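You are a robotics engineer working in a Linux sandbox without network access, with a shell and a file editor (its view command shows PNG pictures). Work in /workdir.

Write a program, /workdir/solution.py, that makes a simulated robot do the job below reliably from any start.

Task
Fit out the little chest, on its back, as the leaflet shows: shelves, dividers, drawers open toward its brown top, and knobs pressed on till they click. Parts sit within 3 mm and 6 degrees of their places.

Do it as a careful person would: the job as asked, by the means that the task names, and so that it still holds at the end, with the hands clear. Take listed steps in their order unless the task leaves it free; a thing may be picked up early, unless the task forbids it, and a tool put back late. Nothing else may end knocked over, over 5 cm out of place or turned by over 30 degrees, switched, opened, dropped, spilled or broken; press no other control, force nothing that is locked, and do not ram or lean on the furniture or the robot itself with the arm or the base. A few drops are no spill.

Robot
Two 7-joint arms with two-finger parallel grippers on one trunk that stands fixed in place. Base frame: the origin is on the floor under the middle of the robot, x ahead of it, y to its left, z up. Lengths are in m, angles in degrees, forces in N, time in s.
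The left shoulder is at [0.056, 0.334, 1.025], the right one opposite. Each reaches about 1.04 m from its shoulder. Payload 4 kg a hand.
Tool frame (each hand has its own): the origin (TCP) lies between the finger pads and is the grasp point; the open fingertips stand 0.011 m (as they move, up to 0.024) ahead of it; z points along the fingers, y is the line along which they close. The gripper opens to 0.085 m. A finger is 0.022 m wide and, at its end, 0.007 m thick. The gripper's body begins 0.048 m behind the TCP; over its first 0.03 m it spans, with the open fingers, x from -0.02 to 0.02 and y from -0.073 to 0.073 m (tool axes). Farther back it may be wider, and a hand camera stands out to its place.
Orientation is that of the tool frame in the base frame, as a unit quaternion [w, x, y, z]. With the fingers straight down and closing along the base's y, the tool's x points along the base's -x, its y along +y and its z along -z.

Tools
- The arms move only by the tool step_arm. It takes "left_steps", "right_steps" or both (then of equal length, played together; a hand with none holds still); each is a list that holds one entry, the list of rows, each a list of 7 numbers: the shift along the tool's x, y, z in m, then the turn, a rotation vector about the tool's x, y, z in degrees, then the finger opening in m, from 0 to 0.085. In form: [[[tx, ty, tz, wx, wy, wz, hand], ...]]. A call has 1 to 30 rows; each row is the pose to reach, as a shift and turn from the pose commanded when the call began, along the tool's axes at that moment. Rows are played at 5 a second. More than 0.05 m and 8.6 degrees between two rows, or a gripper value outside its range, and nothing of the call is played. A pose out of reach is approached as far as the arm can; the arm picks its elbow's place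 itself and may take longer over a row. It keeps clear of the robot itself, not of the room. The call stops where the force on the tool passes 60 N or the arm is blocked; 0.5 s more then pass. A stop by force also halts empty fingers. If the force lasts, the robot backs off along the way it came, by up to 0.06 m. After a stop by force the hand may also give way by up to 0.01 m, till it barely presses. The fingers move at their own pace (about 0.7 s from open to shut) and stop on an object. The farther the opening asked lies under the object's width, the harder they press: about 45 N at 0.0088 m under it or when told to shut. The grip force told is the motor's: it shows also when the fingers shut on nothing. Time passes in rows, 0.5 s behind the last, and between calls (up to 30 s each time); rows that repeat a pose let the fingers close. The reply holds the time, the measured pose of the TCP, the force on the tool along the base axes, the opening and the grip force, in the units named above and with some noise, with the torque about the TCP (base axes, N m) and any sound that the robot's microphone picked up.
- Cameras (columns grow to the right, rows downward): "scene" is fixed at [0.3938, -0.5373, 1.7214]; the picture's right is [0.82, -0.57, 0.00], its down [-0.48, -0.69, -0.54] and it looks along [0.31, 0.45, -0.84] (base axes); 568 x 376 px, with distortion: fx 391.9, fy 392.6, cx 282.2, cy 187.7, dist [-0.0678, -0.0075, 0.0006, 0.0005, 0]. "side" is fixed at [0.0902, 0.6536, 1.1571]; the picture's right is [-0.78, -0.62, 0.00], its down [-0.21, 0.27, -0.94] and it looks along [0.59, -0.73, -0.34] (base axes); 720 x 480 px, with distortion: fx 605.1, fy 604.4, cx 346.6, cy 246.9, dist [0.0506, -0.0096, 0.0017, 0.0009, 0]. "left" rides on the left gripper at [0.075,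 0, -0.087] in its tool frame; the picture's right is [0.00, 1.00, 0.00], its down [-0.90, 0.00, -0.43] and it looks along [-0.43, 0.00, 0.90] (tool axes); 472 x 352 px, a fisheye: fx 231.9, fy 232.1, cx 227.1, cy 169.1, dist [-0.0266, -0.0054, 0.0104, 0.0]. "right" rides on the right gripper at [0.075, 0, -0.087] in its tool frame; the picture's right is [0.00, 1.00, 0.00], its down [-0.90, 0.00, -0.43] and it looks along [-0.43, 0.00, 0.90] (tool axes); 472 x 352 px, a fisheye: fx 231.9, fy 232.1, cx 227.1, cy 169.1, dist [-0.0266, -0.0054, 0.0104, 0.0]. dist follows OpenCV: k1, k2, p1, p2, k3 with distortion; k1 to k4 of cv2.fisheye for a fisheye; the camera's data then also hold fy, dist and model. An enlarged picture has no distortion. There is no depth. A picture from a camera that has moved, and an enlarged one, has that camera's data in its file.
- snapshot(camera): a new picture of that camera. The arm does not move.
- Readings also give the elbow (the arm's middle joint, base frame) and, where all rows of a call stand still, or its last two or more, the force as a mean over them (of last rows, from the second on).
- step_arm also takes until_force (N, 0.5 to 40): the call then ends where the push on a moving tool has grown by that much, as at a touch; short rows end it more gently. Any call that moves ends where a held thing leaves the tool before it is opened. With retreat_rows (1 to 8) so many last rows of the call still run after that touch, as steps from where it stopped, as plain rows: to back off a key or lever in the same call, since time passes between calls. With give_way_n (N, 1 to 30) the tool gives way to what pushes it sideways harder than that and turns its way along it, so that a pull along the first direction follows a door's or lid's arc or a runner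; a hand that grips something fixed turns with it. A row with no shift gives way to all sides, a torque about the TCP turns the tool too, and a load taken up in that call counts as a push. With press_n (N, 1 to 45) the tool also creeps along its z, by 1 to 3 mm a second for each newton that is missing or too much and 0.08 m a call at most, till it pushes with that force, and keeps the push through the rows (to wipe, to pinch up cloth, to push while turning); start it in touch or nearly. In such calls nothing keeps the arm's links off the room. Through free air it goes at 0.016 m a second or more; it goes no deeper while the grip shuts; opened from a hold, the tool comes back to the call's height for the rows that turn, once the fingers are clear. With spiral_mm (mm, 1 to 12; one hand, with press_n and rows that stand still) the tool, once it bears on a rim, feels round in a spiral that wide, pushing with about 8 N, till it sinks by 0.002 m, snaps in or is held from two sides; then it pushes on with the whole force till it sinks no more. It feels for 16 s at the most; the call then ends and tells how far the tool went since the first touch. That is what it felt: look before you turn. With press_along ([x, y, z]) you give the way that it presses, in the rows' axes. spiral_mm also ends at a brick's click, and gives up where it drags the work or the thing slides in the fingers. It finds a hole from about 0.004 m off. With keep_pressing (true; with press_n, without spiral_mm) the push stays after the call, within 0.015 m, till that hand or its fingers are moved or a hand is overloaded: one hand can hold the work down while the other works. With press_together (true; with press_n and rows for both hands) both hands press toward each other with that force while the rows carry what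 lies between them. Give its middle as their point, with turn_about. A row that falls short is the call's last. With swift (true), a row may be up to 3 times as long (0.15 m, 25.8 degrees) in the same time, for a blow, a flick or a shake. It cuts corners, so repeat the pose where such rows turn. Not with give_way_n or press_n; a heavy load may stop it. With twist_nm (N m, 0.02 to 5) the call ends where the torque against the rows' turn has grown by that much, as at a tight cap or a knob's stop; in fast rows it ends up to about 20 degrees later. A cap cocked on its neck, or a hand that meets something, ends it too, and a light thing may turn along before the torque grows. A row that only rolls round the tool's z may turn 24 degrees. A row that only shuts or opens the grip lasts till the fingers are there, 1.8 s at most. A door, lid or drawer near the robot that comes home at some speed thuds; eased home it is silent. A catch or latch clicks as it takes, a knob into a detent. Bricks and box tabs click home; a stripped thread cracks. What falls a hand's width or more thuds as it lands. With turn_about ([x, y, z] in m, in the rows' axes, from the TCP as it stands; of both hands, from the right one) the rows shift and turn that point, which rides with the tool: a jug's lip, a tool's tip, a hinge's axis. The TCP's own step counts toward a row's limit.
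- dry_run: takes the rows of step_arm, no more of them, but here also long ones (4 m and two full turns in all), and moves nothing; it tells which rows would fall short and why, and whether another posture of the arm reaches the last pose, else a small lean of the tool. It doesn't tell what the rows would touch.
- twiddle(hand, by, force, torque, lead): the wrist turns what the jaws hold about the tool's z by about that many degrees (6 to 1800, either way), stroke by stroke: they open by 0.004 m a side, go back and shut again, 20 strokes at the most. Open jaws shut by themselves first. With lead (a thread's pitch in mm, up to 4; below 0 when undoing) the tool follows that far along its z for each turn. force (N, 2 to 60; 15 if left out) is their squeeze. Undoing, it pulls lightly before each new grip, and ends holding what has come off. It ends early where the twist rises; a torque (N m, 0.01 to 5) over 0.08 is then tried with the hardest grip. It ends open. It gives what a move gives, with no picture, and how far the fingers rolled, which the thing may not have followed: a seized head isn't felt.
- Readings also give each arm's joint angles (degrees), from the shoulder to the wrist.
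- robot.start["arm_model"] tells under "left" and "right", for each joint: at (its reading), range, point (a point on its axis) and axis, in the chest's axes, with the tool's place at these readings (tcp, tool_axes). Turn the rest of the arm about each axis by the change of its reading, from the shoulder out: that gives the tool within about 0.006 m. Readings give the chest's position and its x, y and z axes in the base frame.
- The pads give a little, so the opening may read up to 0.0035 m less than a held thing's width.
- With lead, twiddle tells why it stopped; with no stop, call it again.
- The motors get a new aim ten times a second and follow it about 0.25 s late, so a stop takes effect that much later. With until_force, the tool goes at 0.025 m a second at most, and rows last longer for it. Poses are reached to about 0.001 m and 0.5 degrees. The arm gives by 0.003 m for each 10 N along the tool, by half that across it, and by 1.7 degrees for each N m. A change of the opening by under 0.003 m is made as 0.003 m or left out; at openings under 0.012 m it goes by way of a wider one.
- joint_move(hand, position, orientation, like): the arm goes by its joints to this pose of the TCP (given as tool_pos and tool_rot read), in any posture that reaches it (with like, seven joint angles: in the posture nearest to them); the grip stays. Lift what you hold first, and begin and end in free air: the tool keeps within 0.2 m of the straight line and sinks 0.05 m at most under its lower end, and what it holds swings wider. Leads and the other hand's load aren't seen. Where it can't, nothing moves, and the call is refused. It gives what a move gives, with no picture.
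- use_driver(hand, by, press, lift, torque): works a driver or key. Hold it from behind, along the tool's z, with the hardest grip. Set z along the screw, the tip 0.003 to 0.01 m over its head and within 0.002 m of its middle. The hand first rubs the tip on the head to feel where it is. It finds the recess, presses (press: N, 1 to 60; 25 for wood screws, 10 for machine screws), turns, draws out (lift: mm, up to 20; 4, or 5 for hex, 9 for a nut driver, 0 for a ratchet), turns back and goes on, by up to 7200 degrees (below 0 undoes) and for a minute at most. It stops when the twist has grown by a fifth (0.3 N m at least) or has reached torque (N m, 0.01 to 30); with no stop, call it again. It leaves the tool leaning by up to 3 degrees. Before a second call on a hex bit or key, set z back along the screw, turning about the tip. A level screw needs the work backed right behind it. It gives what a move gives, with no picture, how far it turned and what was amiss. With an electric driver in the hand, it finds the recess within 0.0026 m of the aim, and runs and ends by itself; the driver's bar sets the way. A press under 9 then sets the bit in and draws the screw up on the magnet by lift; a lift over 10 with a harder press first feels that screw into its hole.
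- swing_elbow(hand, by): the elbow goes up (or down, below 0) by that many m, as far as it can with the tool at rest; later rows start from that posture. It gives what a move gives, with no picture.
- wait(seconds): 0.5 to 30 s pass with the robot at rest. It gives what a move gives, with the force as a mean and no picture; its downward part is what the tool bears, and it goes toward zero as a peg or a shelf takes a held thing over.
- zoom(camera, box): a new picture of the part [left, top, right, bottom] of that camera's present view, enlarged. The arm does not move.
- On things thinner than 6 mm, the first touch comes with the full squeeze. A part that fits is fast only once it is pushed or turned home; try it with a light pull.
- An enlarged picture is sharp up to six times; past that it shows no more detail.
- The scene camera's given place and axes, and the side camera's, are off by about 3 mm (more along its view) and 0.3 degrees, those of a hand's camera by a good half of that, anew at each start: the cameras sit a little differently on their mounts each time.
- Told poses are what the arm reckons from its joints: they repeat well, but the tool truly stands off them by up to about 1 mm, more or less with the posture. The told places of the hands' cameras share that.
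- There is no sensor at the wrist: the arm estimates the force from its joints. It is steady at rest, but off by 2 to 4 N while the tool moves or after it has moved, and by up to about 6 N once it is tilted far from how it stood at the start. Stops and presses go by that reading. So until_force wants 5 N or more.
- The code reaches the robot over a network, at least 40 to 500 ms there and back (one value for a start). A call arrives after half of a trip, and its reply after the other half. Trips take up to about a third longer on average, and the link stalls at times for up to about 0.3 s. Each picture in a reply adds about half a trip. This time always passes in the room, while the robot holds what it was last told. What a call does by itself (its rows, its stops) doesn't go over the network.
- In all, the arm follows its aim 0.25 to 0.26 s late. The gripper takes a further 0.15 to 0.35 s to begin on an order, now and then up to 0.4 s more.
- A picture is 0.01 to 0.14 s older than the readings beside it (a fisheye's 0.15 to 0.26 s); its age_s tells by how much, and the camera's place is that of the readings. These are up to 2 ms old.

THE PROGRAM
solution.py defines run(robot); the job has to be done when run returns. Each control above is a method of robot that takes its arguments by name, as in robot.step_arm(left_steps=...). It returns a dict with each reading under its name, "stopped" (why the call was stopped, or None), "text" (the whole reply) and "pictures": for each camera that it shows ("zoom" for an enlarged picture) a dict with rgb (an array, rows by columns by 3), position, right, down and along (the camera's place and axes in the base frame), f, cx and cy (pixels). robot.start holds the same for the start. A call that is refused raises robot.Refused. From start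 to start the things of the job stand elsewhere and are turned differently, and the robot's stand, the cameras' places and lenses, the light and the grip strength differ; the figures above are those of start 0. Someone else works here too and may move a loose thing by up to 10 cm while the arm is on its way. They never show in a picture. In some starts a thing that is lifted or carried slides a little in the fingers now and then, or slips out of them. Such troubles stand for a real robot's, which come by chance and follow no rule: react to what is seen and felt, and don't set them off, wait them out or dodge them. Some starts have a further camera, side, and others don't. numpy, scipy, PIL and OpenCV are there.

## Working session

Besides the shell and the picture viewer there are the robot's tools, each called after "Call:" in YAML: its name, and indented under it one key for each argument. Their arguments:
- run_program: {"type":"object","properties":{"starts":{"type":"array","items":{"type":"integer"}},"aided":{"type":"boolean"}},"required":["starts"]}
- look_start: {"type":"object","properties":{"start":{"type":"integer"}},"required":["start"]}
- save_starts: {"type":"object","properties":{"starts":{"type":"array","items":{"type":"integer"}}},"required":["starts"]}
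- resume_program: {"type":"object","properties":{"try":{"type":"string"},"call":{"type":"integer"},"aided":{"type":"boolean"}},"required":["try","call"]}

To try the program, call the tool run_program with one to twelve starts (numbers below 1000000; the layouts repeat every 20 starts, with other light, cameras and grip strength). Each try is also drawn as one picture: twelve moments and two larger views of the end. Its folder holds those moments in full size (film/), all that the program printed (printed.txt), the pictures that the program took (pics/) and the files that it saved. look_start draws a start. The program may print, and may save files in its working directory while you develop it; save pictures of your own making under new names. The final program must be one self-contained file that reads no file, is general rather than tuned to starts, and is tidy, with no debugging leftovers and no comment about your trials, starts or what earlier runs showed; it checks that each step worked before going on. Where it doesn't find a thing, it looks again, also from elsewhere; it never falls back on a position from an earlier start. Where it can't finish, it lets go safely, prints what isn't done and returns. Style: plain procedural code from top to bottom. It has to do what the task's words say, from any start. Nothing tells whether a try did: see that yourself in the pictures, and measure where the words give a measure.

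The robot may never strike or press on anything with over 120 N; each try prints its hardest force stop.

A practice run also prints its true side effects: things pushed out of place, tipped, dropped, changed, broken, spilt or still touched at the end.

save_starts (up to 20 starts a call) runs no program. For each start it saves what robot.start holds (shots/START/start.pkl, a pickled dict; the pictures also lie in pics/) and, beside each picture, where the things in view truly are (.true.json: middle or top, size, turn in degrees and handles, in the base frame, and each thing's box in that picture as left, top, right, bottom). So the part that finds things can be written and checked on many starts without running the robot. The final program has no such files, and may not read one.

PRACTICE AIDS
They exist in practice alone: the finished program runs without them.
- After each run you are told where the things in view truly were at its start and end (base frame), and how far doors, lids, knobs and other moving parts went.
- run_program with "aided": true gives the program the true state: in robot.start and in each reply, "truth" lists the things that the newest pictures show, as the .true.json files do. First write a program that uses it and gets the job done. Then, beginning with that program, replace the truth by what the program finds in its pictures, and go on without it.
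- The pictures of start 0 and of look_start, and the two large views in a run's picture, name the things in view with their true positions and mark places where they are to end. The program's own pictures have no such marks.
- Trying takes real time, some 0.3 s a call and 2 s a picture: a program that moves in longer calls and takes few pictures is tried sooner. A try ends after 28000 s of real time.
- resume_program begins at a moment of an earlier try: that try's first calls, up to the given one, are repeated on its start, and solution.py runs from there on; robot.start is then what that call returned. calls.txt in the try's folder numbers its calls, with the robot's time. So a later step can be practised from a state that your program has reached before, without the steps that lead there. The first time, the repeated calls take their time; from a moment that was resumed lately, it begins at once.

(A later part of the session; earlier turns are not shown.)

```bash
cd /workdir && ls && cat build.sh && wc -l src/*.py && cat src/a_head.py
```

```text
__pycache__
base0.py
base1.py
build.sh
dev.py
exp_joint.py
fitchest.py
huestat.py
kview.py
lg.py
mont.py
ov.py
pics
plantest.py
room.py
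runs
shots
sol_v8.py
solution.py
src
src_v8
start0
tint.py
truth.py
v
vt.py
#!/bin/bash
cd /workdir
if [ "$1" = final ]; then cat src/[a-y]_*.py | grep -v '#DBG$' > solution.py; else cat src/[a-z]_*.py > solution.py; fi
python3 -m py_compile solution.py && wc -l solution.py; python3 -m pyflakes solution.py 2>/dev/null
  516 src/a_head.py
  351 src/b_vision.py
  231 src/c_find.py
  176 src/d_plan.py
  396 src/e_work.py
   45 src/z_debug.py
 1715 total
"""Fit out the little chest as its leaflet shows: shelves, dividers, drawers, knobs.

Poses are 4 x 4 matrices in the base frame, lengths are in m, angles in degrees.
The chest's frame lies in the middle of its rim, x toward the brown top, z up.
A part's frame lies in its middle, z up as it sits in the chest; a drawer is open toward its +y.
"""
from functools import lru_cache
from itertools import product
from types import SimpleNamespace

import cv2
import numpy as np
from scipy.optimize import least_squares
from scipy.spatial.transform import Rotation

X, Y, Z = np.eye(3)
HANDS = ("left", "right")

# The arms and hands.
UPPER_ARM, FOREARM, WRIST, STRETCH = 0.4208, 0.3144, 0.3095, 0.718
FULL_OPEN = 0.085
DOWN = np.diag([-1.0, 1.0, -1.0])

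# The chest (half sizes) and the surfaces under it, from its rim.
INNER, OUTER, GROOVE_END, GROOVE, DEPTH, SLOT = (0.0705, 0.081), (0.0815, 0.092), 0.086, 0.0034, 0.050, 0.006
MAT_Z, TABLE_Z = -0.0615, -0.0705
MAT = ((-0.162, -0.42), (0.17, 0.42))
BENCH = ((-0.19, -0.60), (0.35, 0.50))
NOMINAL_RIM, RACK = 0.83, 0.010

# The parts, and the leaflet's steps: kind, colour, size, place in the chest.
PLATE, WALL, PEG_RADIUS, PEG_HEIGHT = 0.0102, 0.004, 0.003, 0.008
HEAD_RADIUS, HEAD_HEIGHT, DOME, STEM_RADIUS = 0.009, 0.009, 0.0024, 0.0073
SHELF, DIVIDER, KNOB = (0.169, 0.006, 0.050), (0.042, 0.006, 0.056), (0.018, 0.018, 0.018)
SHELF_PLACES = [(0.0245, 0.0), (-0.0245, 0.0)]
DIVIDER_PLACES = [(0.049, -0.028), (0.049, 0.028), (0.0, 0.0)]
DRAWER_DEPTH, DRAWER_HEIGHT, DRAWER_SEAT, KNOB_SEAT = 0.0415, 0.060, -0.0194, 0.0393
DRAWERS = [("red", 0.0485, (0.049, 0.056)), ("yellow", 0.0485, (0.049, 0.0)), ("blue", 0.0485, (0.049, -0.056)),
           ("green", 0.0765, (0.0, 0.042)), ("pink", 0.0765, (0.0, -0.042)), ("purple", 0.1587, (-0.049, 0.0))]

S = SimpleNamespace()


# ---------------------------------------------------------------- geometry

def unit(v):
    return v / np.maximum(np.linalg.norm(v, axis=-1, keepdims=True), 1e-12)


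def dot(a, b):
    return (a * b).sum(-1)


def turn(vector):
    """Rotation matrices for rotation vectors in degrees."""
    vector = np.asarray(vector, float)
    return Rotation.from_rotvec(vector.reshape(-1, 3), degrees=True).as_matrix().reshape(vector.shape + (3,))


def turn_of(R):
    """Rotation vectors in degrees for rotation matrices."""
    return Rotation.from_matrix(R.reshape(-1, 3, 3)).as_rotvec(degrees=True).reshape(R.shape[:-1])


def about(axis, angles):
    return turn(np.multiply.outer(angles, axis))


def frame(position=(0, 0, 0), R=np.eye(3)):
    position = np.asarray(position, float)
    T = np.zeros(np.broadcast_shapes(position.shape[:-1], R.shape[:-2]) + (4, 4))
    T[..., :3, :3], T[..., :3, 3], T[..., 3, 3] = R, position, 1
    return T


def inverse(T):
    R = np.swapaxes(T[..., :3, :3], -1, -2)
    return frame(-(R @ T[..., :3, 3:])[..., 0], R)


def carry(T, points):
    """Points given in the frame T, in the frame that T is given in."""
    return points @ np.swapaxes(T[..., :3, :3], -1, -2) + T[..., None, :3, 3]


def shifted(T, by):
    return frame(T[..., :3, 3] + by, T[..., :3, :3])


def level(T):
    """The pose with the tilt taken out."""
    return frame(T[:3, 3], about(Z, np.degrees(np.arctan2(T[1, 0], T[0, 0]))))


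def raised(T, by):
    return shifted(T, np.multiply.outer(by, Z))


def turned(T, vector, centre):
    R = turn(vector)
    return frame(centre + (R @ (T[..., :3, 3] - centre)[..., None])[..., 0], R @ T[..., :3, :3])


def apart(A, B):
    """Distance and angle between poses."""
    trace = (A[..., :3, :3] * B[..., :3, :3]).sum((-1, -2))
    return np.linalg.norm(A[..., :3, 3] - B[..., :3, 3], axis=-1), np.degrees(np.arccos(np.clip((trace - 1) / 2, -1, 1)))


def between(A, B, share):
    share = np.asarray(share, float)[..., None]
    R = turn(share * turn_of(B[:3, :3] @ A[:3, :3].T)) @ A[:3, :3]
    return frame(A[:3, 3] + share * (B[:3, 3] - A[:3, 3]), R)


def grid(*ranges):
    return np.stack(np.meshgrid(*ranges, indexing="ij"), -1).reshape(-1, len(ranges))


def box(low, high, T=np.eye(4)):
    """A box as its pose and half sizes."""
    low, high = np.array(low, float), np.array(high, float)
    return T @ frame((low + high) / 2), np.abs(high - low) / 2


def skin(boxes, spacing):
    """Points on the surface of boxes."""
    points = []
    for T, half in boxes:
        inside = grid(*[np.linspace(-h, h, int(np.ceil(2 * h / spacing)) + 1) for h in half])
        points.append(carry(T, inside[(np.abs(inside) > half - 1e-9).any(1)]))
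    return np.concatenate(points)


def gap(points, boxes, most=0.05):
    """The least distance of each cloud of points (..., n, 3) from the boxes, negative inside."""
    least = np.full(points.shape[:-2], most)
    if not points.size:
        return least
    low, high = points.min(-2), points.max(-2)
    for T, half in boxes:
        reach = np.abs(T[:3, :3]) @ half + most
        near = ((low < T[:3, 3] + reach) & (high > T[:3, 3] - reach)).all(-1)
        if near.any():
            out = np.abs((points[near] - T[:3, 3]) @ T[:3, :3]) - half
            distance = np.sqrt((np.maximum(out, 0) ** 2).sum(-1)) + np.minimum(out.max(-1), 0)
            least[near] = np.minimum(least[near], distance.min(-1))
    return least


def hidden(eye, points, boxes, grow=0.0):
    """Which points the boxes hide from the eye."""
    covered = np.zeros(points.shape[:-1], bool)
    for T, half in boxes:
        start, ray = (eye - T[:3, 3]) @ T[:3, :3], (points - eye) @ T[:3, :3]
        ray = np.where(np.abs(ray) < 1e-9, 1e-9, ray)
        a, b = (-half - grow - start) / ray, (half + grow - start) / ray
        enter, leave = np.minimum(a, b).max(-1), np.maximum(a, b).min(-1)
        covered |= (enter < leave) & (enter > 0) & (enter < 0.99)
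    return covered


# ---------------------------------------------------------------- what stands in the way

def fingertip(opening):
    """How far the fingertips stand ahead of the TCP."""
    return np.sqrt(0.05715 ** 2 - (opening / 2 - 0.0054) ** 2) - 0.0325


def finger_boxes(opening):
    tip, inner = fingertip(opening), opening / 2
    return [box((-0.011, side * inner, tip - 0.038), (0.011, side * (inner + thick), tip - short))
            for side in (-1, 1) for thick, short in ((0.0075, 0), (0.014, 0.014))]


def body_boxes(opening):
    tip, inner = fingertip(opening), opening / 2
    boxes = [box((-0.02, -0.04, -0.08), (0.02, 0.04, -0.048)),
             box((-0.04, -0.042, -0.16), (0.04, 0.042, -0.08)),
             box((-0.057, -0.02, -0.122), (-0.04, 0.02, -0.082)),
             box((0.04, -0.047, -0.166), (0.08, 0.047, -0.136))]
    for side in (-1, 1):
        boxes.append(box((-0.02, side * (inner + 0.002), tip - 0.058), (0.02, side * min(inner + 0.033, 0.073), tip - 0.038)))
        boxes.append(box((-0.02, side * 0.005, -0.08), (0.02, side * min(inner + 0.058, 0.073), tip - 0.058)))
    return boxes


def hand_at(pose, opening):
    return [(pose @ T, half) for T, half in finger_boxes(opening) + body_boxes(opening)]


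@lru_cache(None)
def hand_points(opening):
    """Points on the hand, its camera and the wrist, in the tool's frame."""
    camera = box((0.066, -0.016, -0.116), (0.099, 0.016, -0.08))
    wrist = box((-0.04, -0.04, -0.35), (0.04, 0.04, -0.19))
    return np.concatenate([skin(finger_boxes(opening), 0.012), skin(body_boxes(opening) + [camera], 0.04),
                           skin([wrist], 0.08)])


def chest_boxes(T):
    """The chest's walls, back, brown top and feet, and the battens that hold it."""
    boxes = [box((-OUTER[0], -OUTER[1], MAT_Z), (OUTER[0], OUTER[1], -DEPTH), T),
             box((OUTER[0], -0.098, MAT_Z), (OUTER[0] + 0.007, 0.098, 0.002), T),
             box((-0.096, -0.052, MAT_Z), (0.102, 0.052, MAT_Z + 0.012), T),
             box((-0.05, -0.106, MAT_Z), (0.05, 0.106, MAT_Z + 0.012), T)]
    for side in (-1, 1):
        boxes.append(box((side * INNER[0], -OUTER[1], MAT_Z), (side * OUTER[0], OUTER[1], 0), T))
        boxes.append(box((-OUTER[0], side * INNER[1], MAT_Z), (OUTER[0], side * OUTER[1], 0), T))
        boxes.append(box((-0.104, side * 0.06, MAT_Z), (-OUTER[0], side * 0.084, -0.004), T))
    return boxes


def ground_boxes():
    return [box(MAT[0] + (TABLE_Z,), MAT[1] + (MAT_Z,), S.bench), box((-0.18, -0.62, -0.2), (0.6, 1.0, TABLE_Z), S.bench)]


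def room_boxes():
    """The leaflet, the oven, the crockery and the wall round the bench."""
    easel = S.bench @ frame((0.183, 0, TABLE_Z), about(Y, 33))
    return [box((0, -0.12, 0), (0.15, 0.345, 0.32), easel),
            box((0.33, -0.48, TABLE_Z), (0.7, -0.11, 0.19), S.bench),
            box((0.23, 0.335, TABLE_Z), (0.7, 0.9, 0.03), S.bench),
            box((-1.0, -0.9, -0.8), (1.0, -0.615, 1.0), S.bench)]


def part_boxes(part, pose):
    boxes = [(pose, part.half)]
    if part.kind == "knob":
        boxes = [(pose @ frame(R=R), part.half * (1, 0.42, 1)) for R in about(Z, np.arange(0, 180, 45))]
    if part.kind == "drawer":
        top = part.half[2]
        boxes.append(box((-PEG_RADIUS, -PEG_RADIUS, top), (PEG_RADIUS, PEG_RADIUS, top + PEG_HEIGHT), pose))
    return boxes


def loose_boxes(but=None):
    held = [load.part for load in S.load.values() if load]
    return [b for part in S.parts if part.pose is not None and part is not but and not any(part is h for h in held)
            for b in part_boxes(part, part.pose)]


def obstacles(but=None):
    """Everything that stands on the bench, without the bench itself."""
    if S.chest is None:
        return []
    return chest_boxes(S.chest) + room_boxes() + S.racks + loose_boxes(but)


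# ---------------------------------------------------------------- the arms

def posture(hand, T):
    """The arm's stretch and angles at tool poses, with the elbow up."""
    arm = T[..., :3, 3] - WRIST * T[..., :3, 2] - S.shoulder[hand]
    stretch = np.linalg.norm(arm, axis=-1)
    elbow = np.arccos(np.clip((stretch ** 2 - UPPER_ARM ** 2 - FOREARM ** 2) / (2 * UPPER_ARM * FOREARM), -1, 1))
    pitch = np.arccos(arm[..., 2] / stretch) - np.arctan2(FOREARM * np.sin(elbow), UPPER_ARM + FOREARM * np.cos(elbow))
    ahead = unit(arm * (1, 1, 0))
    forearm, across = ahead * np.sin(pitch + elbow)[..., None] + Z * np.cos(pitch + elbow)[..., None], np.cross(Z, ahead)
    x, y, z = np.moveaxis(T[..., :3, :3], -1, 0)
    twist, bend = np.arctan2(dot(across, z), dot(np.cross(across, forearm), z)), np.arccos(np.clip(dot(forearm, z), -1, 1))
    roll = np.arctan2(dot(forearm, y), dot(forearm, x))
    angles = np.degrees(np.stack([np.arctan2(arm[..., 1], arm[..., 0]), pitch, 0 * pitch, elbow, twist, bend, -roll], -1))
    return SimpleNamespace(stretch=stretch, angles=angles, twist=angles[..., 4], bend=angles[..., 5], roll=np.degrees(roll))


def swept(hand, start, goal):
    """The tool's poses while the joints go evenly from one pose to another."""
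    first, last = posture(hand, np.array([start, goal])).angles
    poses = frame(S.shoulder[hand])
    for angles, axis, length in zip(np.linspace(first, last, 25).T, (Z, Y, Z, Y, Z, Y, Z), (0, UPPER_ARM, 0, FOREARM, 0, WRIST, 0)):
        poses = poses @ frame(R=about(axis, angles)) @ frame(length * Z)
    return poses @ frame(R=about(Z, 180))


def strain(hand, T):
    """How awkward tool poses are for the arm; infinite where it can't take them."""
    arm = posture(hand, T)
    lean = np.degrees(np.arccos(np.clip(-T[..., 2, 2], -1, 1)))
    possible = ((arm.stretch > 0.3) & (arm.stretch < STRETCH) & (arm.bend > 22) & (arm.bend < 111)
                & (np.abs(arm.twist) < 100) & (np.abs(arm.roll) < 152) & (lean < 72))
    cost = (lean / 35) ** 2 + 0.3 * (arm.roll / 150) ** 2 + (arm.roll / 150) ** 4 + np.maximum(arm.stretch - 0.69, 0) * 20 + np.maximum(40 - arm.bend, 0) / 20
    return np.where(possible, cost, np.inf)


def within_reach(hand, poses):
    """The poses, with the tool leaning outward where the arm is too short for them."""
    for _ in range(4):
        excess = np.maximum(posture(hand, poses).stretch - STRETCH - 0.002, 0)
        axis = unit(np.cross(poses[..., :3, 2], poses[..., :3, 3] - S.shoulder[hand]))
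        poses = turned(poses, axis * np.degrees(excess / WRIST)[..., None], poses[..., :3, 3])
    return poses


def tool(hand):
    w, x, y, z = S.reading[hand + "_tool_rot"]
    return frame(S.arm_error[hand] + S.reading[hand + "_tool_pos"], Rotation.from_quat([x, y, z, w]).as_matrix())


def straight(start, goal, step=0.04, swing=7.5):
    distance, angle = apart(start, goal)
    count = int(max(distance / step, angle / swing)) + 1
    return list(between(start, goal, np.arange(1, count + 1) / count))


def along(poses):
    """Rows that lead through the poses."""
    return [row for start, goal in zip(poses, poses[1:]) for row in straight(start, goal)]


def play(hand, poses, opening=None, touching=False, **options):
    """Move the tool through the poses; False if the arm was stopped on the way."""
    if opening is not None:
        S.opening[hand] = float(np.clip(opening, 0, FULL_OPEN))
    for first in range(0, len(poses), 30):
        steps = inverse(S.aim[hand]) @ np.array(poses[first:first + 30])
        rows = np.c_[steps[:, :3, 3], turn_of(steps[:, :3, :3]), np.full(len(steps), S.opening[hand])]
        S.reading = S.robot.step_arm(**{hand + "_steps": [rows.tolist()]}, **options)
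        aim = poses[first:first + 30][-1]
        distance, angle = apart(aim, tool(hand))
        log_move(hand, aim, len(rows), touching, options)  #DBG
        if S.reading["stopped"]:
            S.aim[hand] = tool(hand)
            return False
        if touching:
            S.aim[hand] = aim
        else:
            S.aim[hand] = between(aim, tool(hand), 0.35 if distance < 0.0016 and angle < 0.8 else 1.0)
            if distance > 0.01 or angle > 5:
                return False
    return True


def move(hand, goal, opening=None, step=0.04, rest=0, **options):
    """Move the tool in a straight line and stay there for some rows."""
    return play(hand, straight(S.aim[hand], goal, step) + [goal] * rest, opening, **options)


def grip(hand, opening, touching=True):
    """Set the fingers' opening and tell the width that they reached."""
    play(hand, [S.aim[hand]], opening, touching)
    return S.reading[hand + "_grip_width"]


def route(hand, goal, opening):
    """Poses over the tool and over the goal, just high enough for the swing between them to clear everything."""
    start, load = S.aim[hand], S.load[hand]
    points = hand_points(opening)
    if load:
        points = np.concatenate([points, carry(load.hold, skin([(np.eye(4), load.part.half)], 0.02))])
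    boxes = obstacles() + (ground_boxes() if S.chest is not None else [])
    best = -np.inf, None
    for height in min(start[2, 3], goal[2, 3]) + np.arange(0, 0.22, 0.015):
        ends = within_reach(hand, np.array([raised(pose, max(height - pose[2, 3], 0)) for pose in (start, goal)]))
        room = gap(carry(swept(hand, *ends), points), boxes).min()
        if room > best[0] + 0.002:
            best = room, ends
        if room > 0.02:
            break
    return best[1]


def swing(hand, goal):
    """Go to a pose by the joints, with the elbow up; False if the arm didn't get there."""
    x, y, z, w = Rotation.from_matrix(goal[:3, :3]).as_quat()
    like = posture(hand, goal).angles * ((-1, 1, 1, 1, 1, 1, 1) if hand == "left" else (1, 1, -1, 1, -1, 1, -1))
    try:
        S.reading = S.robot.joint_move(hand=hand, position=(goal[:3, 3] - S.arm_error[hand]).tolist(), orientation=[w, x, y, z], like=like.tolist())
    except S.robot.Refused as refusal:
        log("REFUSED", refusal)  #DBG
        return play(hand, along(swept(hand, S.aim[hand], goal)))
    log_move(hand, goal, 0, False, {"joint": 1})  #DBG
    S.aim[hand] = tool(hand) if S.reading["stopped"] else goal
    return not S.reading["stopped"]


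def cross(hand, goal, opening, rest=1):
    """Take the tool up, across and down to a pose; False if it didn't get there."""
    start = S.aim[hand]
    first, last = route(hand, goal, max(opening, S.opening[hand]))
    if (first[2, 3] > start[2, 3] or opening != S.opening[hand]) and not play(hand, straight(start, first), opening):
        return False
    return swing(hand, last) and move(hand, goal, rest=rest)


def other(hand):
    return HANDS[hand == "left"]


def side_of(hand):
    return 1 if hand == "left" else -1


def rest_pose(hand):
    """Where a hand is out of the other's way all over the bench."""
    return frame((0.33, side_of(hand) * 0.4, 0.97), about(Z, side_of(hand) * -60) @ DOWN)


def watch_pose(hand):
    """Where a hand's camera sees, between its open fingers, what the other hand does at the chest."""
    place = S.chest[:3, 3] + (-0.17, side_of(hand) * 0.31, 0.18)
    sight = unit(S.chest[:3, 3] + 0.03 * Z - place)
    y = unit(np.cross(Z, sight))
    z = about(y, 40) @ sight
    return frame(place, np.c_[np.cross(y, z), y, z])


def stand_by(hand, station):
    if apart(S.aim[hand], station)[0] > 0.02:
        cross(hand, station, FULL_OPEN, 0)


def make_room(hand, goal):
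    """Send the other arm to its own side if it is near the way."""
    side = -side_of(hand)
    own, theirs = (side * np.r_[poses[:, 1, 3], poses[:, 1, 3] - WRIST * poses[:, 1, 2]]
                   for poses in (np.array([S.aim[hand], goal]), S.aim[other(hand)][None]))
    if theirs.min() - own.max() < 0.23:
        near = S.chest is not None and own.max() < side * S.chest[1, 3] + 0.08
        stand_by(other(hand), (watch_pose if near else rest_pose)(other(hand)))


def travel(hand, goal, opening=None):
    """Take the tool to a pose in free air, with the other arm out of the way; False if it didn't get there."""
    make_room(hand, goal)
    for _ in range(2):
        if cross(hand, goal, S.opening[hand] if opening is None else opening):
            return True
        if S.load[hand] and not holding(hand):
            break
    return False


def holding(hand):
    """Whether the fingers still have their load between them."""
    load = S.load[hand]
    return load is not None and abs(S.reading[hand + "_grip_width"] - load.width) < 0.004


def wake(robot):
    S.robot, S.reading = robot, robot.start
    S.arm_error = {hand: np.zeros(3) for hand in HANDS}
    S.aim = {hand: tool(hand) for hand in HANDS}
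    S.opening = {hand: FULL_OPEN for hand in HANDS}
    S.load = {hand: None for hand in HANDS}
    trunk = np.array(robot.start["chest position"])
    S.shoulder = {hand: trunk + robot.start["arm_model"][hand]["point"][1] for hand in HANDS}
    S.lens = {hand: robot.start["pictures"][hand] for hand in HANDS}
    S.mount = {hand: inverse(tool(hand)) @ told_camera(S.lens[hand]) for hand in HANDS}
    S.mount_error = {hand: np.eye(4) for hand in HANDS}
    S.chest, S.bench, S.parts, S.racks = None, None, [], []


# ---------------------------------------------------------------- taking pictures

def told_camera(picture):
    u, _, v = np.linalg.svd(np.array([picture["right"], picture["down"], picture["along"]]).T)
    return frame(picture["position"], u @ v)


def picture(hand, points):
    """An enlarged picture from a hand's camera that takes in the points."""
    lens = S.lens[hand]
    local = carry(inverse(tool(hand) @ S.mount[hand]), np.asarray(points))
    radius = np.maximum(np.hypot(local[:, 0], local[:, 1]), 1e-9)
    pixels = local[:, :2] * (lens["f"] * np.arctan2(radius, local[:, 2]) / radius)[:, None] + (lens["cx"], lens["cy"])
    rows, columns = lens["rgb"].shape[:2]
    limit = 0.72 * lens["f"]
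    least, most = (max(lens["cx"] - limit, 0), 0), (min(lens["cx"] + limit, columns - 1), min(lens["cy"] + 0.62 * lens["f"], rows - 1))
    low = np.clip(pixels.min(0), least, np.subtract(most, 60))
    high = np.clip(pixels.max(0), low + 60, most)
    shot = S.robot.zoom(camera=hand, box=[int(v) for v in (*low, *high)])["pictures"]["zoom"]
    view = SimpleNamespace(hand=hand, rgb=np.asarray(shot["rgb"]), told=told_camera(shot), f=shot["f"],
                           centre=np.array([shot["cx"], shot["cy"]]), opening=S.reading[hand + "_grip_width"],
                           fix=np.eye(4), maps={})
    log_view(view)  #DBG
    return view


def ball(centre, radius):
    return np.asarray(centre) + radius * unit(grid(*[(-1.0, 0.0, 1.0)] * 3))


def lookout(hands, point, distance, toward, roll):
    """A hand and its pose from which the camera sees the point from about one of the directions given."""
    angles = grid(np.arange(0, 360, 15), np.arange(-40, 61, 10), (-30, -15, 0, 15, 30))
    R = about(Z, angles[:, 0]) @ DOWN @ about(X, angles[:, 2]) @ about(Y, angles[:, 1])
    boxes = obstacles() + (ground_boxes() if S.chest is not None else [])
    best = None
    for hand in hands:
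        sight = R @ S.mount[hand][:3, :3] @ unit(np.array([0, -0.25, 1]))
        poses = frame(point - distance * sight - R @ S.mount[hand][:3, 3], R)
        wrist = posture(hand, poses).roll
        effort = np.maximum(np.abs(wrist - posture(hand, S.aim[hand]).roll) / 200, apart(poses, S.aim[hand])[0])
        askew = np.degrees(np.arccos(np.clip(-sight @ unit(np.atleast_2d(toward)).T, -1, 1))).min(1)
        cost = 0.3 * strain(hand, poses) + 1.5 * effort + (askew / 14) ** 2
        if roll is not None:
            cost += ((wrist - roll) / 25) ** 2
        order = np.argsort(cost)[:120]
        eyes = (poses[order] @ S.mount[hand])[:, :3, 3]
        walls = [b for b in boxes if gap(point[None], [b]) > 0.025]
        cost = cost[order] + 4 * np.array([hidden(eye, point, walls) for eye in eyes])
        cost[gap(carry(poses[order], hand_points(FULL_OPEN)), boxes) < 0.025] = np.inf
        if np.isfinite(cost.min()) and (best is None or cost.min() < best[0]):
            best = cost.min(), hand, poses[order[cost.argmin()]]
    return best and best[1:]


def look(hands, point, radius, distance, toward=Z, roll=None):
    """Go and take a picture of the point's surroundings; None if no hand can."""
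    for scale in (1.0, 1.3, 1.7):
        found = lookout([hand for hand in hands if not S.load[hand]], point, distance * scale, toward, roll)
        if found:
            travel(*found, FULL_OPEN)
            return picture(found[0], ball(point, radius))
    return None
```

```bash
cd /workdir && cat src/b_vision.py
```

```text
# ---------------------------------------------------------------- how things look

# Middle hue, spread of hue, least and most saturation.
HUES = {"red": (2, 11, 0.3, 1), "yellow": (50, 12, 0.62, 1), "green": (122, 22, 0.32, 1), "blue": (222, 18, 0.17, 1),
        "purple": (274, 22, 0.17, 1), "pink": (333, 17, 0.14, 1), "wood": (33, 17, 0.26, 0.68)}
BEVEL = 0.0005


def line(start, end, first, second, radius=0.0, crease=True):
    """Samples of an edge between faces with the normals given: point, direction, normals, rounding, whether it is a crease."""
    start, end = np.array(start, float), np.array(end, float)
    length = np.linalg.norm(end - start)
    share = np.linspace(0.0012 / length, 1 - 0.0012 / length, max(int(length / 0.0022), 2))[:, None]
    return [np.r_[point, (end - start) / length, first, second, radius, crease] for point in start + share * (end - start)]


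def box_edges(low, high):
    edges, middle, half = [], (low + high) / 2, (high - low) / 2
    for k in range(3):
        along, a, b = np.roll(np.eye(3), -k, 0)
        for first, second in ((a, b), (a, -b), (-a, b), (-a, -b)):
            edges += line(middle + (first + second - along) * half, middle + (first + second + along) * half, first, second, BEVEL)
    return edges


def drum_edges(radius, low, high, ends, bevel=0.0002):
    """The outline of an upright cylinder, with the rims of the ends named."""
    edges = []
    for R in about(Z, np.arange(0, 360, 90)):
        corner = R @ (X + Y) * radius
        edges += line(corner + low * Z, corner + high * Z, R @ X, R @ Y, radius, False)
    for R in about(Z, np.linspace(0, 360, int(12 + 3000 * radius), endpoint=False)):
        edges += [np.r_[R @ X * radius + (high if end > 0 else low) * Z, R @ Y, R @ X, end * Z, bevel, True] for end in ends]
    return edges


def box_faces(low, high, colour, spacing=0.007, weight=1.0):
    """Samples of a box's faces: point, normal and area, with the colour's name."""
    low, high = np.array(low, float), np.array(high, float)
    counts = np.ceil((high - low) / spacing).astype(int)
    middles = [a + (b - a) * (np.arange(n) + 0.5) / n for a, b, n in zip(low, high, counts)]
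    faces = []
    for k in range(3):
        for side, level in ((-1, low[k]), (1, high[k])):
            points = grid(*[[level] if i == k else middles[i] for i in range(3)])
            area = np.prod(np.delete(high - low, k)) / len(points) * weight
            faces += [(np.r_[point, side * np.eye(3)[k], area], colour) for point in points]
    return faces


def shape(edges, faces, boxes):
    """A thing's looks, with the samples shuffled so that any part of them is spread all over it."""
    order = np.random.default_rng(0).permutation
    edges, faces = order(np.array(edges)), [faces[i] for i in order(len(faces))]
    patches = np.array([face for face, _ in faces])
    names, colours = np.unique([colour for _, colour in faces], return_inverse=True)
    return SimpleNamespace(edge=edges[:, :3], along=edges[:, 3:6], first=edges[:, 6:9], second=edges[:, 9:12],
                           radius=edges[:, 12:13], crease=edges[:, 13] > 0, face=patches[:, :3], normal=patches[:, 3:6],
                           area=patches[:, 6] / patches[:, 6].sum(), names=names, colour=colours, boxes=boxes)


def chest_shape():
    edges, faces = [], []
    rows = [-INNER[0]] + [x + side * GROOVE for x, _ in sorted(SHELF_PLACES) for side in (-1, 1)] + [INNER[0]]
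    edges += line((-OUTER[0], -OUTER[1], 0), (-OUTER[0], OUTER[1], 0), Z, -X)
    for side in (-1, 1):
        edges += line((side * INNER[0], -INNER[1], 0), (side * INNER[0], INNER[1], 0), Z, -side * X)
        edges += line((-OUTER[0], side * OUTER[1], 0), (OUTER[0], side * OUTER[1], 0), Z, side * Y)
        for k, (a, b) in enumerate(zip(rows, rows[1:])):
            y = side * (GROOVE_END if k % 2 else INNER[1])
            edges += line((a, y, 0), (b, y, 0), Z, -side * Y)
        for k, x in enumerate(rows[1:-1]):
            edges += line((x, side * INNER[1], 0), (x, side * GROOVE_END, 0), Z, -X if k % 2 else X)
        for x, y in DIVIDER_PLACES:
            edges += line((x - 0.021, y + side * GROOVE, -DEPTH), (x + 0.021, y + side * GROOVE, -DEPTH), Z, -side * Y)
        faces += box_faces((side * 0.076 - 0.004, -0.09, -0.01), (side * 0.076 + 0.004, 0.09, 0), "white", 0.01)
        faces += box_faces((-0.07, side * 0.0865 - 0.004, -0.01), (0.07, side * 0.0865 + 0.004, 0), "white", 0.01)
    faces += box_faces((0.083, -0.095, -0.01), (0.087, 0.095, 0.002), "wood", 0.01, 4)
    return shape(edges, [face for face in faces if face[0][5] > 0], [])


def board_shape(half, standing=True, sunk=0.0):
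    """A board, of which a rack hides so much; one that stands is lit on top and shaded on its sides."""
    low = sunk * Z - half
    faces = box_faces(low, half, "shaded" if standing else "wood", 0.008)
    if standing:
        faces = [face for face in faces if face[0][5] == 0] + [face for face in box_faces(low, half, "lit", 0.003, 5) if face[0][5] > 0]
    return shape(box_edges(low, half), faces, [(np.eye(4), half)])


def drawer_shape(half, colour):
    w, d, h = half
    joint = h - PLATE
    edges = box_edges(-half, half) + drum_edges(PEG_RADIUS, h, h + PEG_HEIGHT, (1,), 0.0012)
    for side in (-1, 1):
        edges += line((-w, side * d, joint), (w, side * d, joint), side * Y, side * Y)
        edges += line((side * w, -d, joint), (side * w, d, joint), side * X, side * X)
        edges += line((side * (w - WALL), d, WALL - h), (side * (w - WALL), d, joint), Y, Y)
    edges += line((WALL - w, d, WALL - h), (w - WALL, d, WALL - h), Y, Y)
    faces = [face for face in box_faces((-w, -d, joint), half, colour, 0.006, 2.5) if face[0][5] >= 0]
    faces += [face for face in box_faces(-half, (w, d, joint), "wood", 0.01) if face[0][5] <= 0]
    return shape(edges, faces, [(np.eye(4), half)])


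def knob_shape():
    top = KNOB[2] / 2
    neck = top - HEAD_HEIGHT
    edges = drum_edges(HEAD_RADIUS, neck, top - DOME, (-1, 1)) + drum_edges(STEM_RADIUS, -top, neck, (-1,))
    boxes = [box((-0.96 * radius, -0.26 * radius, low), (0.96 * radius, 0.26 * radius, high), frame(R=R))
             for radius, low, high in ((HEAD_RADIUS, neck, top - DOME), (STEM_RADIUS, -top, neck))
             for R in about(Z, np.arange(0, 180, 30))]
    return shape(edges, box_faces((-0.0055, -0.0055, -0.008), (0.0055, 0.0055, 0.007), "white", 0.004), boxes)


# ---------------------------------------------------------------- reading pictures

def camera(view):
    return view.fix @ shifted(view.told, S.arm_error[view.hand]) @ S.mount_error[view.hand]


def hand_boxes(view):
    return hand_at(view.fix @ shifted(view.told, S.arm_error[view.hand]) @ inverse(S.mount[view.hand]), view.opening)


def unhidden(view):
    """1 for the pixels that the hand and the room's things leave free, 0 for the others."""
    if "free" not in view.maps:
        rows, columns = view.rgb.shape[:2]
        pixels = grid(np.arange(2, rows, 4), np.arange(2, columns, 4))[:, ::-1]
        T = camera(view)
        rays = np.c_[(pixels - view.centre) / view.f, np.ones(len(pixels))] @ T[:3, :3].T
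        ends = T[:3, 3] + rays * ((T[2, 3] - NOMINAL_RIM) / np.maximum(-rays[:, 2], 0.05))[:, None]
        covered = hidden(T[:3, 3], T[:3, 3] + 0.2 * rays, hand_boxes(view), 0.001)
        if S.bench is not None:
            covered |= hidden(T[:3, 3], ends, room_boxes())
        view.maps["free"] = cv2.resize(np.float32(~covered).reshape(-1, len(range(2, columns, 4))), (columns, rows))
    return view.maps["free"]


def paint(view, colour):
    """1 for the pixels of a colour, -1 for others, 0 where glare or the hand hides it."""
    if colour not in view.maps:
        rgb = cv2.GaussianBlur(np.float32(view.rgb) / 255, (0, 0), 0.8)
        hue, saturation, value = cv2.split(cv2.cvtColor(rgb, cv2.COLOR_RGB2HSV))
        greenish = (rgb[..., 1] - (rgb[..., 0] + rgb[..., 2]) / 2) / (value + 0.01)
        white = (saturation < 0.21) & (greenish < 0.05) & (value > 0.3)
        if colour == "white":
            found = np.where(white, 1, -1)
        elif colour in ("lit", "shaded"):
            wood = np.float32(paint(view, "wood") > 0)
            around = [cv2.GaussianBlur(image, (0, 0), 0.05 * view.f) + 1e-6 for image in (wood * value, wood)]
            light = np.tanh(7 * (value * around[1] / around[0] - 1))
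            found = np.where(wood > 0, light if colour == "lit" else -light, -1)
        else:
            middle, spread, least, most = HUES[colour]
            match = (np.abs((hue - middle + 180) % 360 - 180) < spread) & (saturation > least) & (saturation <= most)
            found = np.where(match & (value > 0.06), 1, np.where(white & (colour != "wood"), 0.4, -1))
        view.maps[colour] = np.float32(found) * unhidden(view)
    return view.maps[colour]


def shades(view):
    """The picture without its finest grain."""
    if "shades" not in view.maps:
        view.maps["shades"] = cv2.GaussianBlur(np.float32(view.rgb), (0, 0), 0.7)
    return view.maps["shades"]


def ridges(view, blur):
    """The edges of the picture as vectors of twice their angle, spread over so many pixels."""
    level = int(np.clip(np.round(2 * np.log2(max(blur, 1))), 0, 8))
    if level not in view.maps:
        across, down = (cv2.Sobel(np.log(shades(view) + 40), -1, k, 1 - k, scale=0.125) for k in (1, 0))
        xx, yy, xy = (across * across).mean(2), (down * down).mean(2), (across * down).mean(2)
        power = xx + yy
        scale = unhidden(view) / (cv2.dilate(power, np.ones((3, 3))) + 0.02 ** 2)
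        sigma = 2 ** (level / 2)
        spread = cv2.GaussianBlur(np.dstack([(xx - yy) * scale, 2 * xy * scale]), (0, 0), sigma)
        view.maps[level] = np.tanh(spread * (0.5 + sigma))
    return view.maps[level]


def pixel_index(view, local):
    """Rows and columns of points given in the camera's frame, and whether they lie in the picture."""
    pixels = np.rint(local[..., :2] / np.maximum(local[..., 2:], 0.01) * view.f + view.centre).astype(int)
    inside = np.clip(pixels, 0, np.array(view.rgb.shape[1::-1]) - 1)
    return inside[..., 1], inside[..., 0], (inside == pixels).all(-1)


def likeness(looks, poses, views, blur, most=300):
    """How well a thing at each of the poses agrees with the pictures' colours and edges."""
    total, count = np.zeros((2, len(poses)))
    creases = np.flatnonzero(looks.crease)[:most]
    edge, along, first, second = (a[creases] for a in (looks.edge, looks.along, looks.first, looks.second))
    face, normal, area, colour = (a[:most] for a in (looks.face, looks.normal, looks.area, looks.colour))
    for view in views:
        row, column, inside = pixel_index(view, carry(inverse(camera(view)), poses[:, :3, 3]))
        if len(views) > 1 and not inside.any():
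            continue
        count += inside * unhidden(view)[row, column]
        paints = np.array([paint(view, name) for name in looks.names])
        distance = np.linalg.norm(poses[:, :3, 3].mean(0) - camera(view)[:3, 3])
        directions = ridges(view, blur * view.f / distance)
        for start in range(0, len(poses), 500):
            T = inverse(camera(view)) @ poses[start:start + 500]
            eye = inverse(T)[:, :3, 3]
            local, way = carry(T, edge), along @ np.swapaxes(T[:, :3, :3], 1, 2)
            du, dv = (way[..., k] - local[..., k] / np.maximum(local[..., 2], 0.01) * way[..., 2] for k in (0, 1))
            row, column, inside = pixel_index(view, local)
            seen = inside & ((eye @ first.T > dot(edge, first)) | (eye @ second.T > dot(edge, second)))
            found, length = directions[row, column], np.hypot(du, dv) + 1e-6
            sharp = (found[..., 0] * (dv * dv - du * du) - found[..., 1] * 2 * du * dv) / length ** 2
            row, column, inside = pixel_index(view, carry(T, face))
            facing = np.maximum(eye @ normal.T - dot(face, normal), 0) / np.linalg.norm(eye, axis=1)[:, None]
            total[start:start + 500] += (2 * (seen * np.minimum(length, 1) * (sharp - 0.1)).mean(1)
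                                         + 2 * (inside * facing * paints[colour, row, column]) @ area / area.sum())
    return total / np.maximum(count, min(len(views), 2))


def edges_seen(looks, pose, view, reach, blockers):
    """For each visible sample of a thing's edges: its place, the way across it, how far off the picture has it, and a weight."""
    T = camera(view)
    eye = carry(inverse(pose), T[None, :3, 3])[0]
    sight = unit(eye - looks.edge + looks.radius * (looks.first + looks.second))
    a, b = dot(sight, looks.first)[:, None], dot(sight, looks.second)[:, None]
    bulge = np.where(a * b < 0, unit(np.abs(b) * looks.first + np.abs(a) * looks.second), unit(looks.first + looks.second))
    own = looks.edge + looks.radius * (bulge - looks.first - looks.second)
    seen = (np.maximum(a, b)[:, 0] > 0.04) & (looks.crease | (a * b < 0)[:, 0])
    seen &= ~hidden(eye, own + 0.0006 * bulge + 0.001 * sight, looks.boxes)
    points, along = carry(pose, own[seen]), looks.along[seen] @ pose[:3, :3].T
    local = carry(inverse(T), points)
    pixels = local[:, :2] / np.maximum(local[:, 2:], 0.01) * view.f + view.centre
    across = np.cross(along, unit(points - T[:3, 3]))
    seen = ((pixels > 3) & (pixels < np.array(view.rgb.shape[1::-1]) - 4)).all(1) & (np.linalg.norm(across, axis=1) > 0.25)
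    seen &= ~hidden(T[:3, 3], points, hand_boxes(view) + blockers, 0.0005)
    points, pixels, depth, across = points[seen], pixels[seen], local[seen, 2], unit(across[seen])
    if not len(points):
        return SimpleNamespace(points=points, across=across, offset=depth, weight=depth, pixel=depth, bloom=depth, pixels=pixels)
    slope = (across @ T[:3, :3])[:, :2]
    pixel = depth / view.f * np.linalg.norm(slope, axis=1)
    normal = unit(slope)
    span = max(reach / np.median(pixel), 1.5)
    steps = np.arange(-np.ceil(span) - 1, np.ceil(span) + 1.1, 0.5)
    profile = 0
    for aside in (-2, -1, 0, 1, 2):
        probe = np.float32((pixels + aside * normal[:, ::-1] * (1, -1))[:, None] + steps[:, None] * normal[:, None])
        profile = profile + cv2.remap(shades(view), probe[..., 0], probe[..., 1], cv2.INTER_CUBIC, borderMode=cv2.BORDER_REPLICATE) / 5
    rise = np.sqrt(((profile[:, 2:] - profile[:, :-2]) ** 2).mean(2))
    before, here, after = rise[:, :-2], rise[:, 1:-1], rise[:, 2:]
    offsets = steps[2:-2] + 0.25 * np.clip((before - after) / np.minimum(before - 2 * here + after, -1e-9), -1, 1)
    contrast = here / (profile[:, 2:-2].mean(2) + 40)
    contrast *= (here >= before) & (here > after) & (contrast > 0.009)
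    rows, best = np.arange(len(points)), (contrast / (contrast + 0.05) * np.exp(-0.7 * (offsets / span) ** 2)).argmax(1)
    burnt = np.clip((profile - 235) / 18, 0, 1).mean(2)
    bloom = burnt[rows, np.maximum(best - 3, 0)] - burnt[rows, np.minimum(best + 7, len(steps) - 1)]
    contrast = contrast[rows, best]
    return SimpleNamespace(points=points, across=across, offset=offsets[rows, best] * pixel, pixel=pixel, bloom=bloom * pixel,
                           weight=contrast ** 2 / (contrast ** 2 + 0.018 ** 2), pixels=pixels)


def levers(found, T):
    """How a small shift and turn along the axes of the frame T move the edges across themselves."""
    across = found.across @ T[:3, :3]
    return np.c_[across, np.radians(np.cross(carry(inverse(T), found.points), across))]


def nudge(step):
    return frame(step[..., :3], turn(step[..., 3:]))


def difference(A, B):
    """The shift and turn from A to B along the axes of A."""
    T = inverse(A) @ B
    return np.concatenate([T[..., :3, 3], turn_of(T[..., :3, :3])], -1)


def gathered(found, *names):
    return [np.concatenate([getattr(f, name) for f in found]) for name in names]


def solve(lever, found, prior, spread, reach):
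    """The step that puts the edges where the pictures have them; stray edges count little."""
    offset, weight, pixel, bloom = gathered(found, "offset", "weight", "pixel", "bloom")
    lever, prior, spread = np.c_[lever, bloom], np.r_[prior, 0.3], np.r_[spread, 0.3]
    noise = np.hypot(0.0003, 0.8 * pixel)
    step = np.zeros(len(spread))
    for width in reach * np.array([2, 1, 0.7, 0.5, 0.4]):
        trust = weight / noise ** 2 / (1 + ((offset - lever @ step) / np.maximum(width, 0.5 * noise)) ** 2)
        step = np.linalg.solve((lever.T * trust) @ lever + np.diag(spread ** -2.0), (lever.T * trust) @ offset + prior / spread ** 2)
    log_solve(step, offset - lever @ step, weight, pixel)  #DBG
    return step[:-1]


def support(found):
    """The share of the edges in sight that the pictures bear out."""
    offset, weight, pixel, bloom = gathered(found, "offset", "weight", "pixel", "bloom")
    return (weight * np.exp(-((offset - 0.4 * bloom) / np.hypot(0.0005, pixel)) ** 2)).sum() / (len(offset) + 5)


def fit(looks, pose, views, spread, blockers=(), expected=None, reaches=(0.002, 0.0012, 0.0008, 0.0006)):
    """A thing's pose from its edges, held near the expected one by the spread, and the edges' support."""
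    expected = pose if expected is None else expected
    for reach in reaches:
        found = [edges_seen(looks, pose, view, reach, list(blockers)) for view in views]
        lever = np.concatenate([levers(f, pose) for f in found])
        pose = pose @ nudge(solve(lever, found, difference(pose, expected), np.array(spread), reach))
    return pose, support([edges_seen(looks, pose, view, reaches[-1], list(blockers)) for view in views])


def home_in(looks, pose, views, spread, rounds=(0.003, 0.002, 0.0013, 0.001)):
    """The likeliest pose near a given one, by ever closer samples."""
    random = np.random.default_rng(1)
    middle, width = np.zeros(6), np.array(spread, float)
    for blur in rounds:
        steps = np.r_[[middle], middle + random.normal(size=(160, 6)) * width]
        merit = likeness(looks, pose @ nudge(steps), views, blur, 160) - 0.004 * ((steps / spread) ** 2).sum(1)
        best = steps[np.argsort(-merit)[:10]]
        middle, width = best[:5].mean(0), 0.6 * best.std(0) + 0.25 * width
    return pose @ nudge(middle)


def distinct(poses, merit, count, distance=0.008, angle=25):
    """The best few of the poses that differ from each other."""
    kept = []
    poses = poses[np.argsort(-merit)]
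    while len(poses) and len(kept) < count:
        kept.append(poses[0])
        far, turned_by = apart(poses, poses[0])
        poses = poses[(far > distance) | (turned_by > angle)]
    return kept


def sift(looks, poses, views, count, blur, allowed=None):
    """The few likeliest of very many poses, among those that are allowed."""
    for most, kept in ((25, 3000), (80, 400)):
        if len(poses) > kept:
            poses = poses[np.argsort(-likeness(looks, poses, views, blur, most))[:kept]]
        if allowed:
            poses = poses[allowed(poses)]
    return distinct(poses, likeness(looks, poses, views, blur), count) if len(poses) else []


def coloured(points, views, colour):
    """In how many of the pictures each point has the colour."""
    count = np.zeros(points.shape[:-1])
    for view in views:
        row, column, inside = pixel_index(view, carry(inverse(camera(view)), points))
        count += inside & (paint(view, colour)[row, column] > 0.5)
    return count
```

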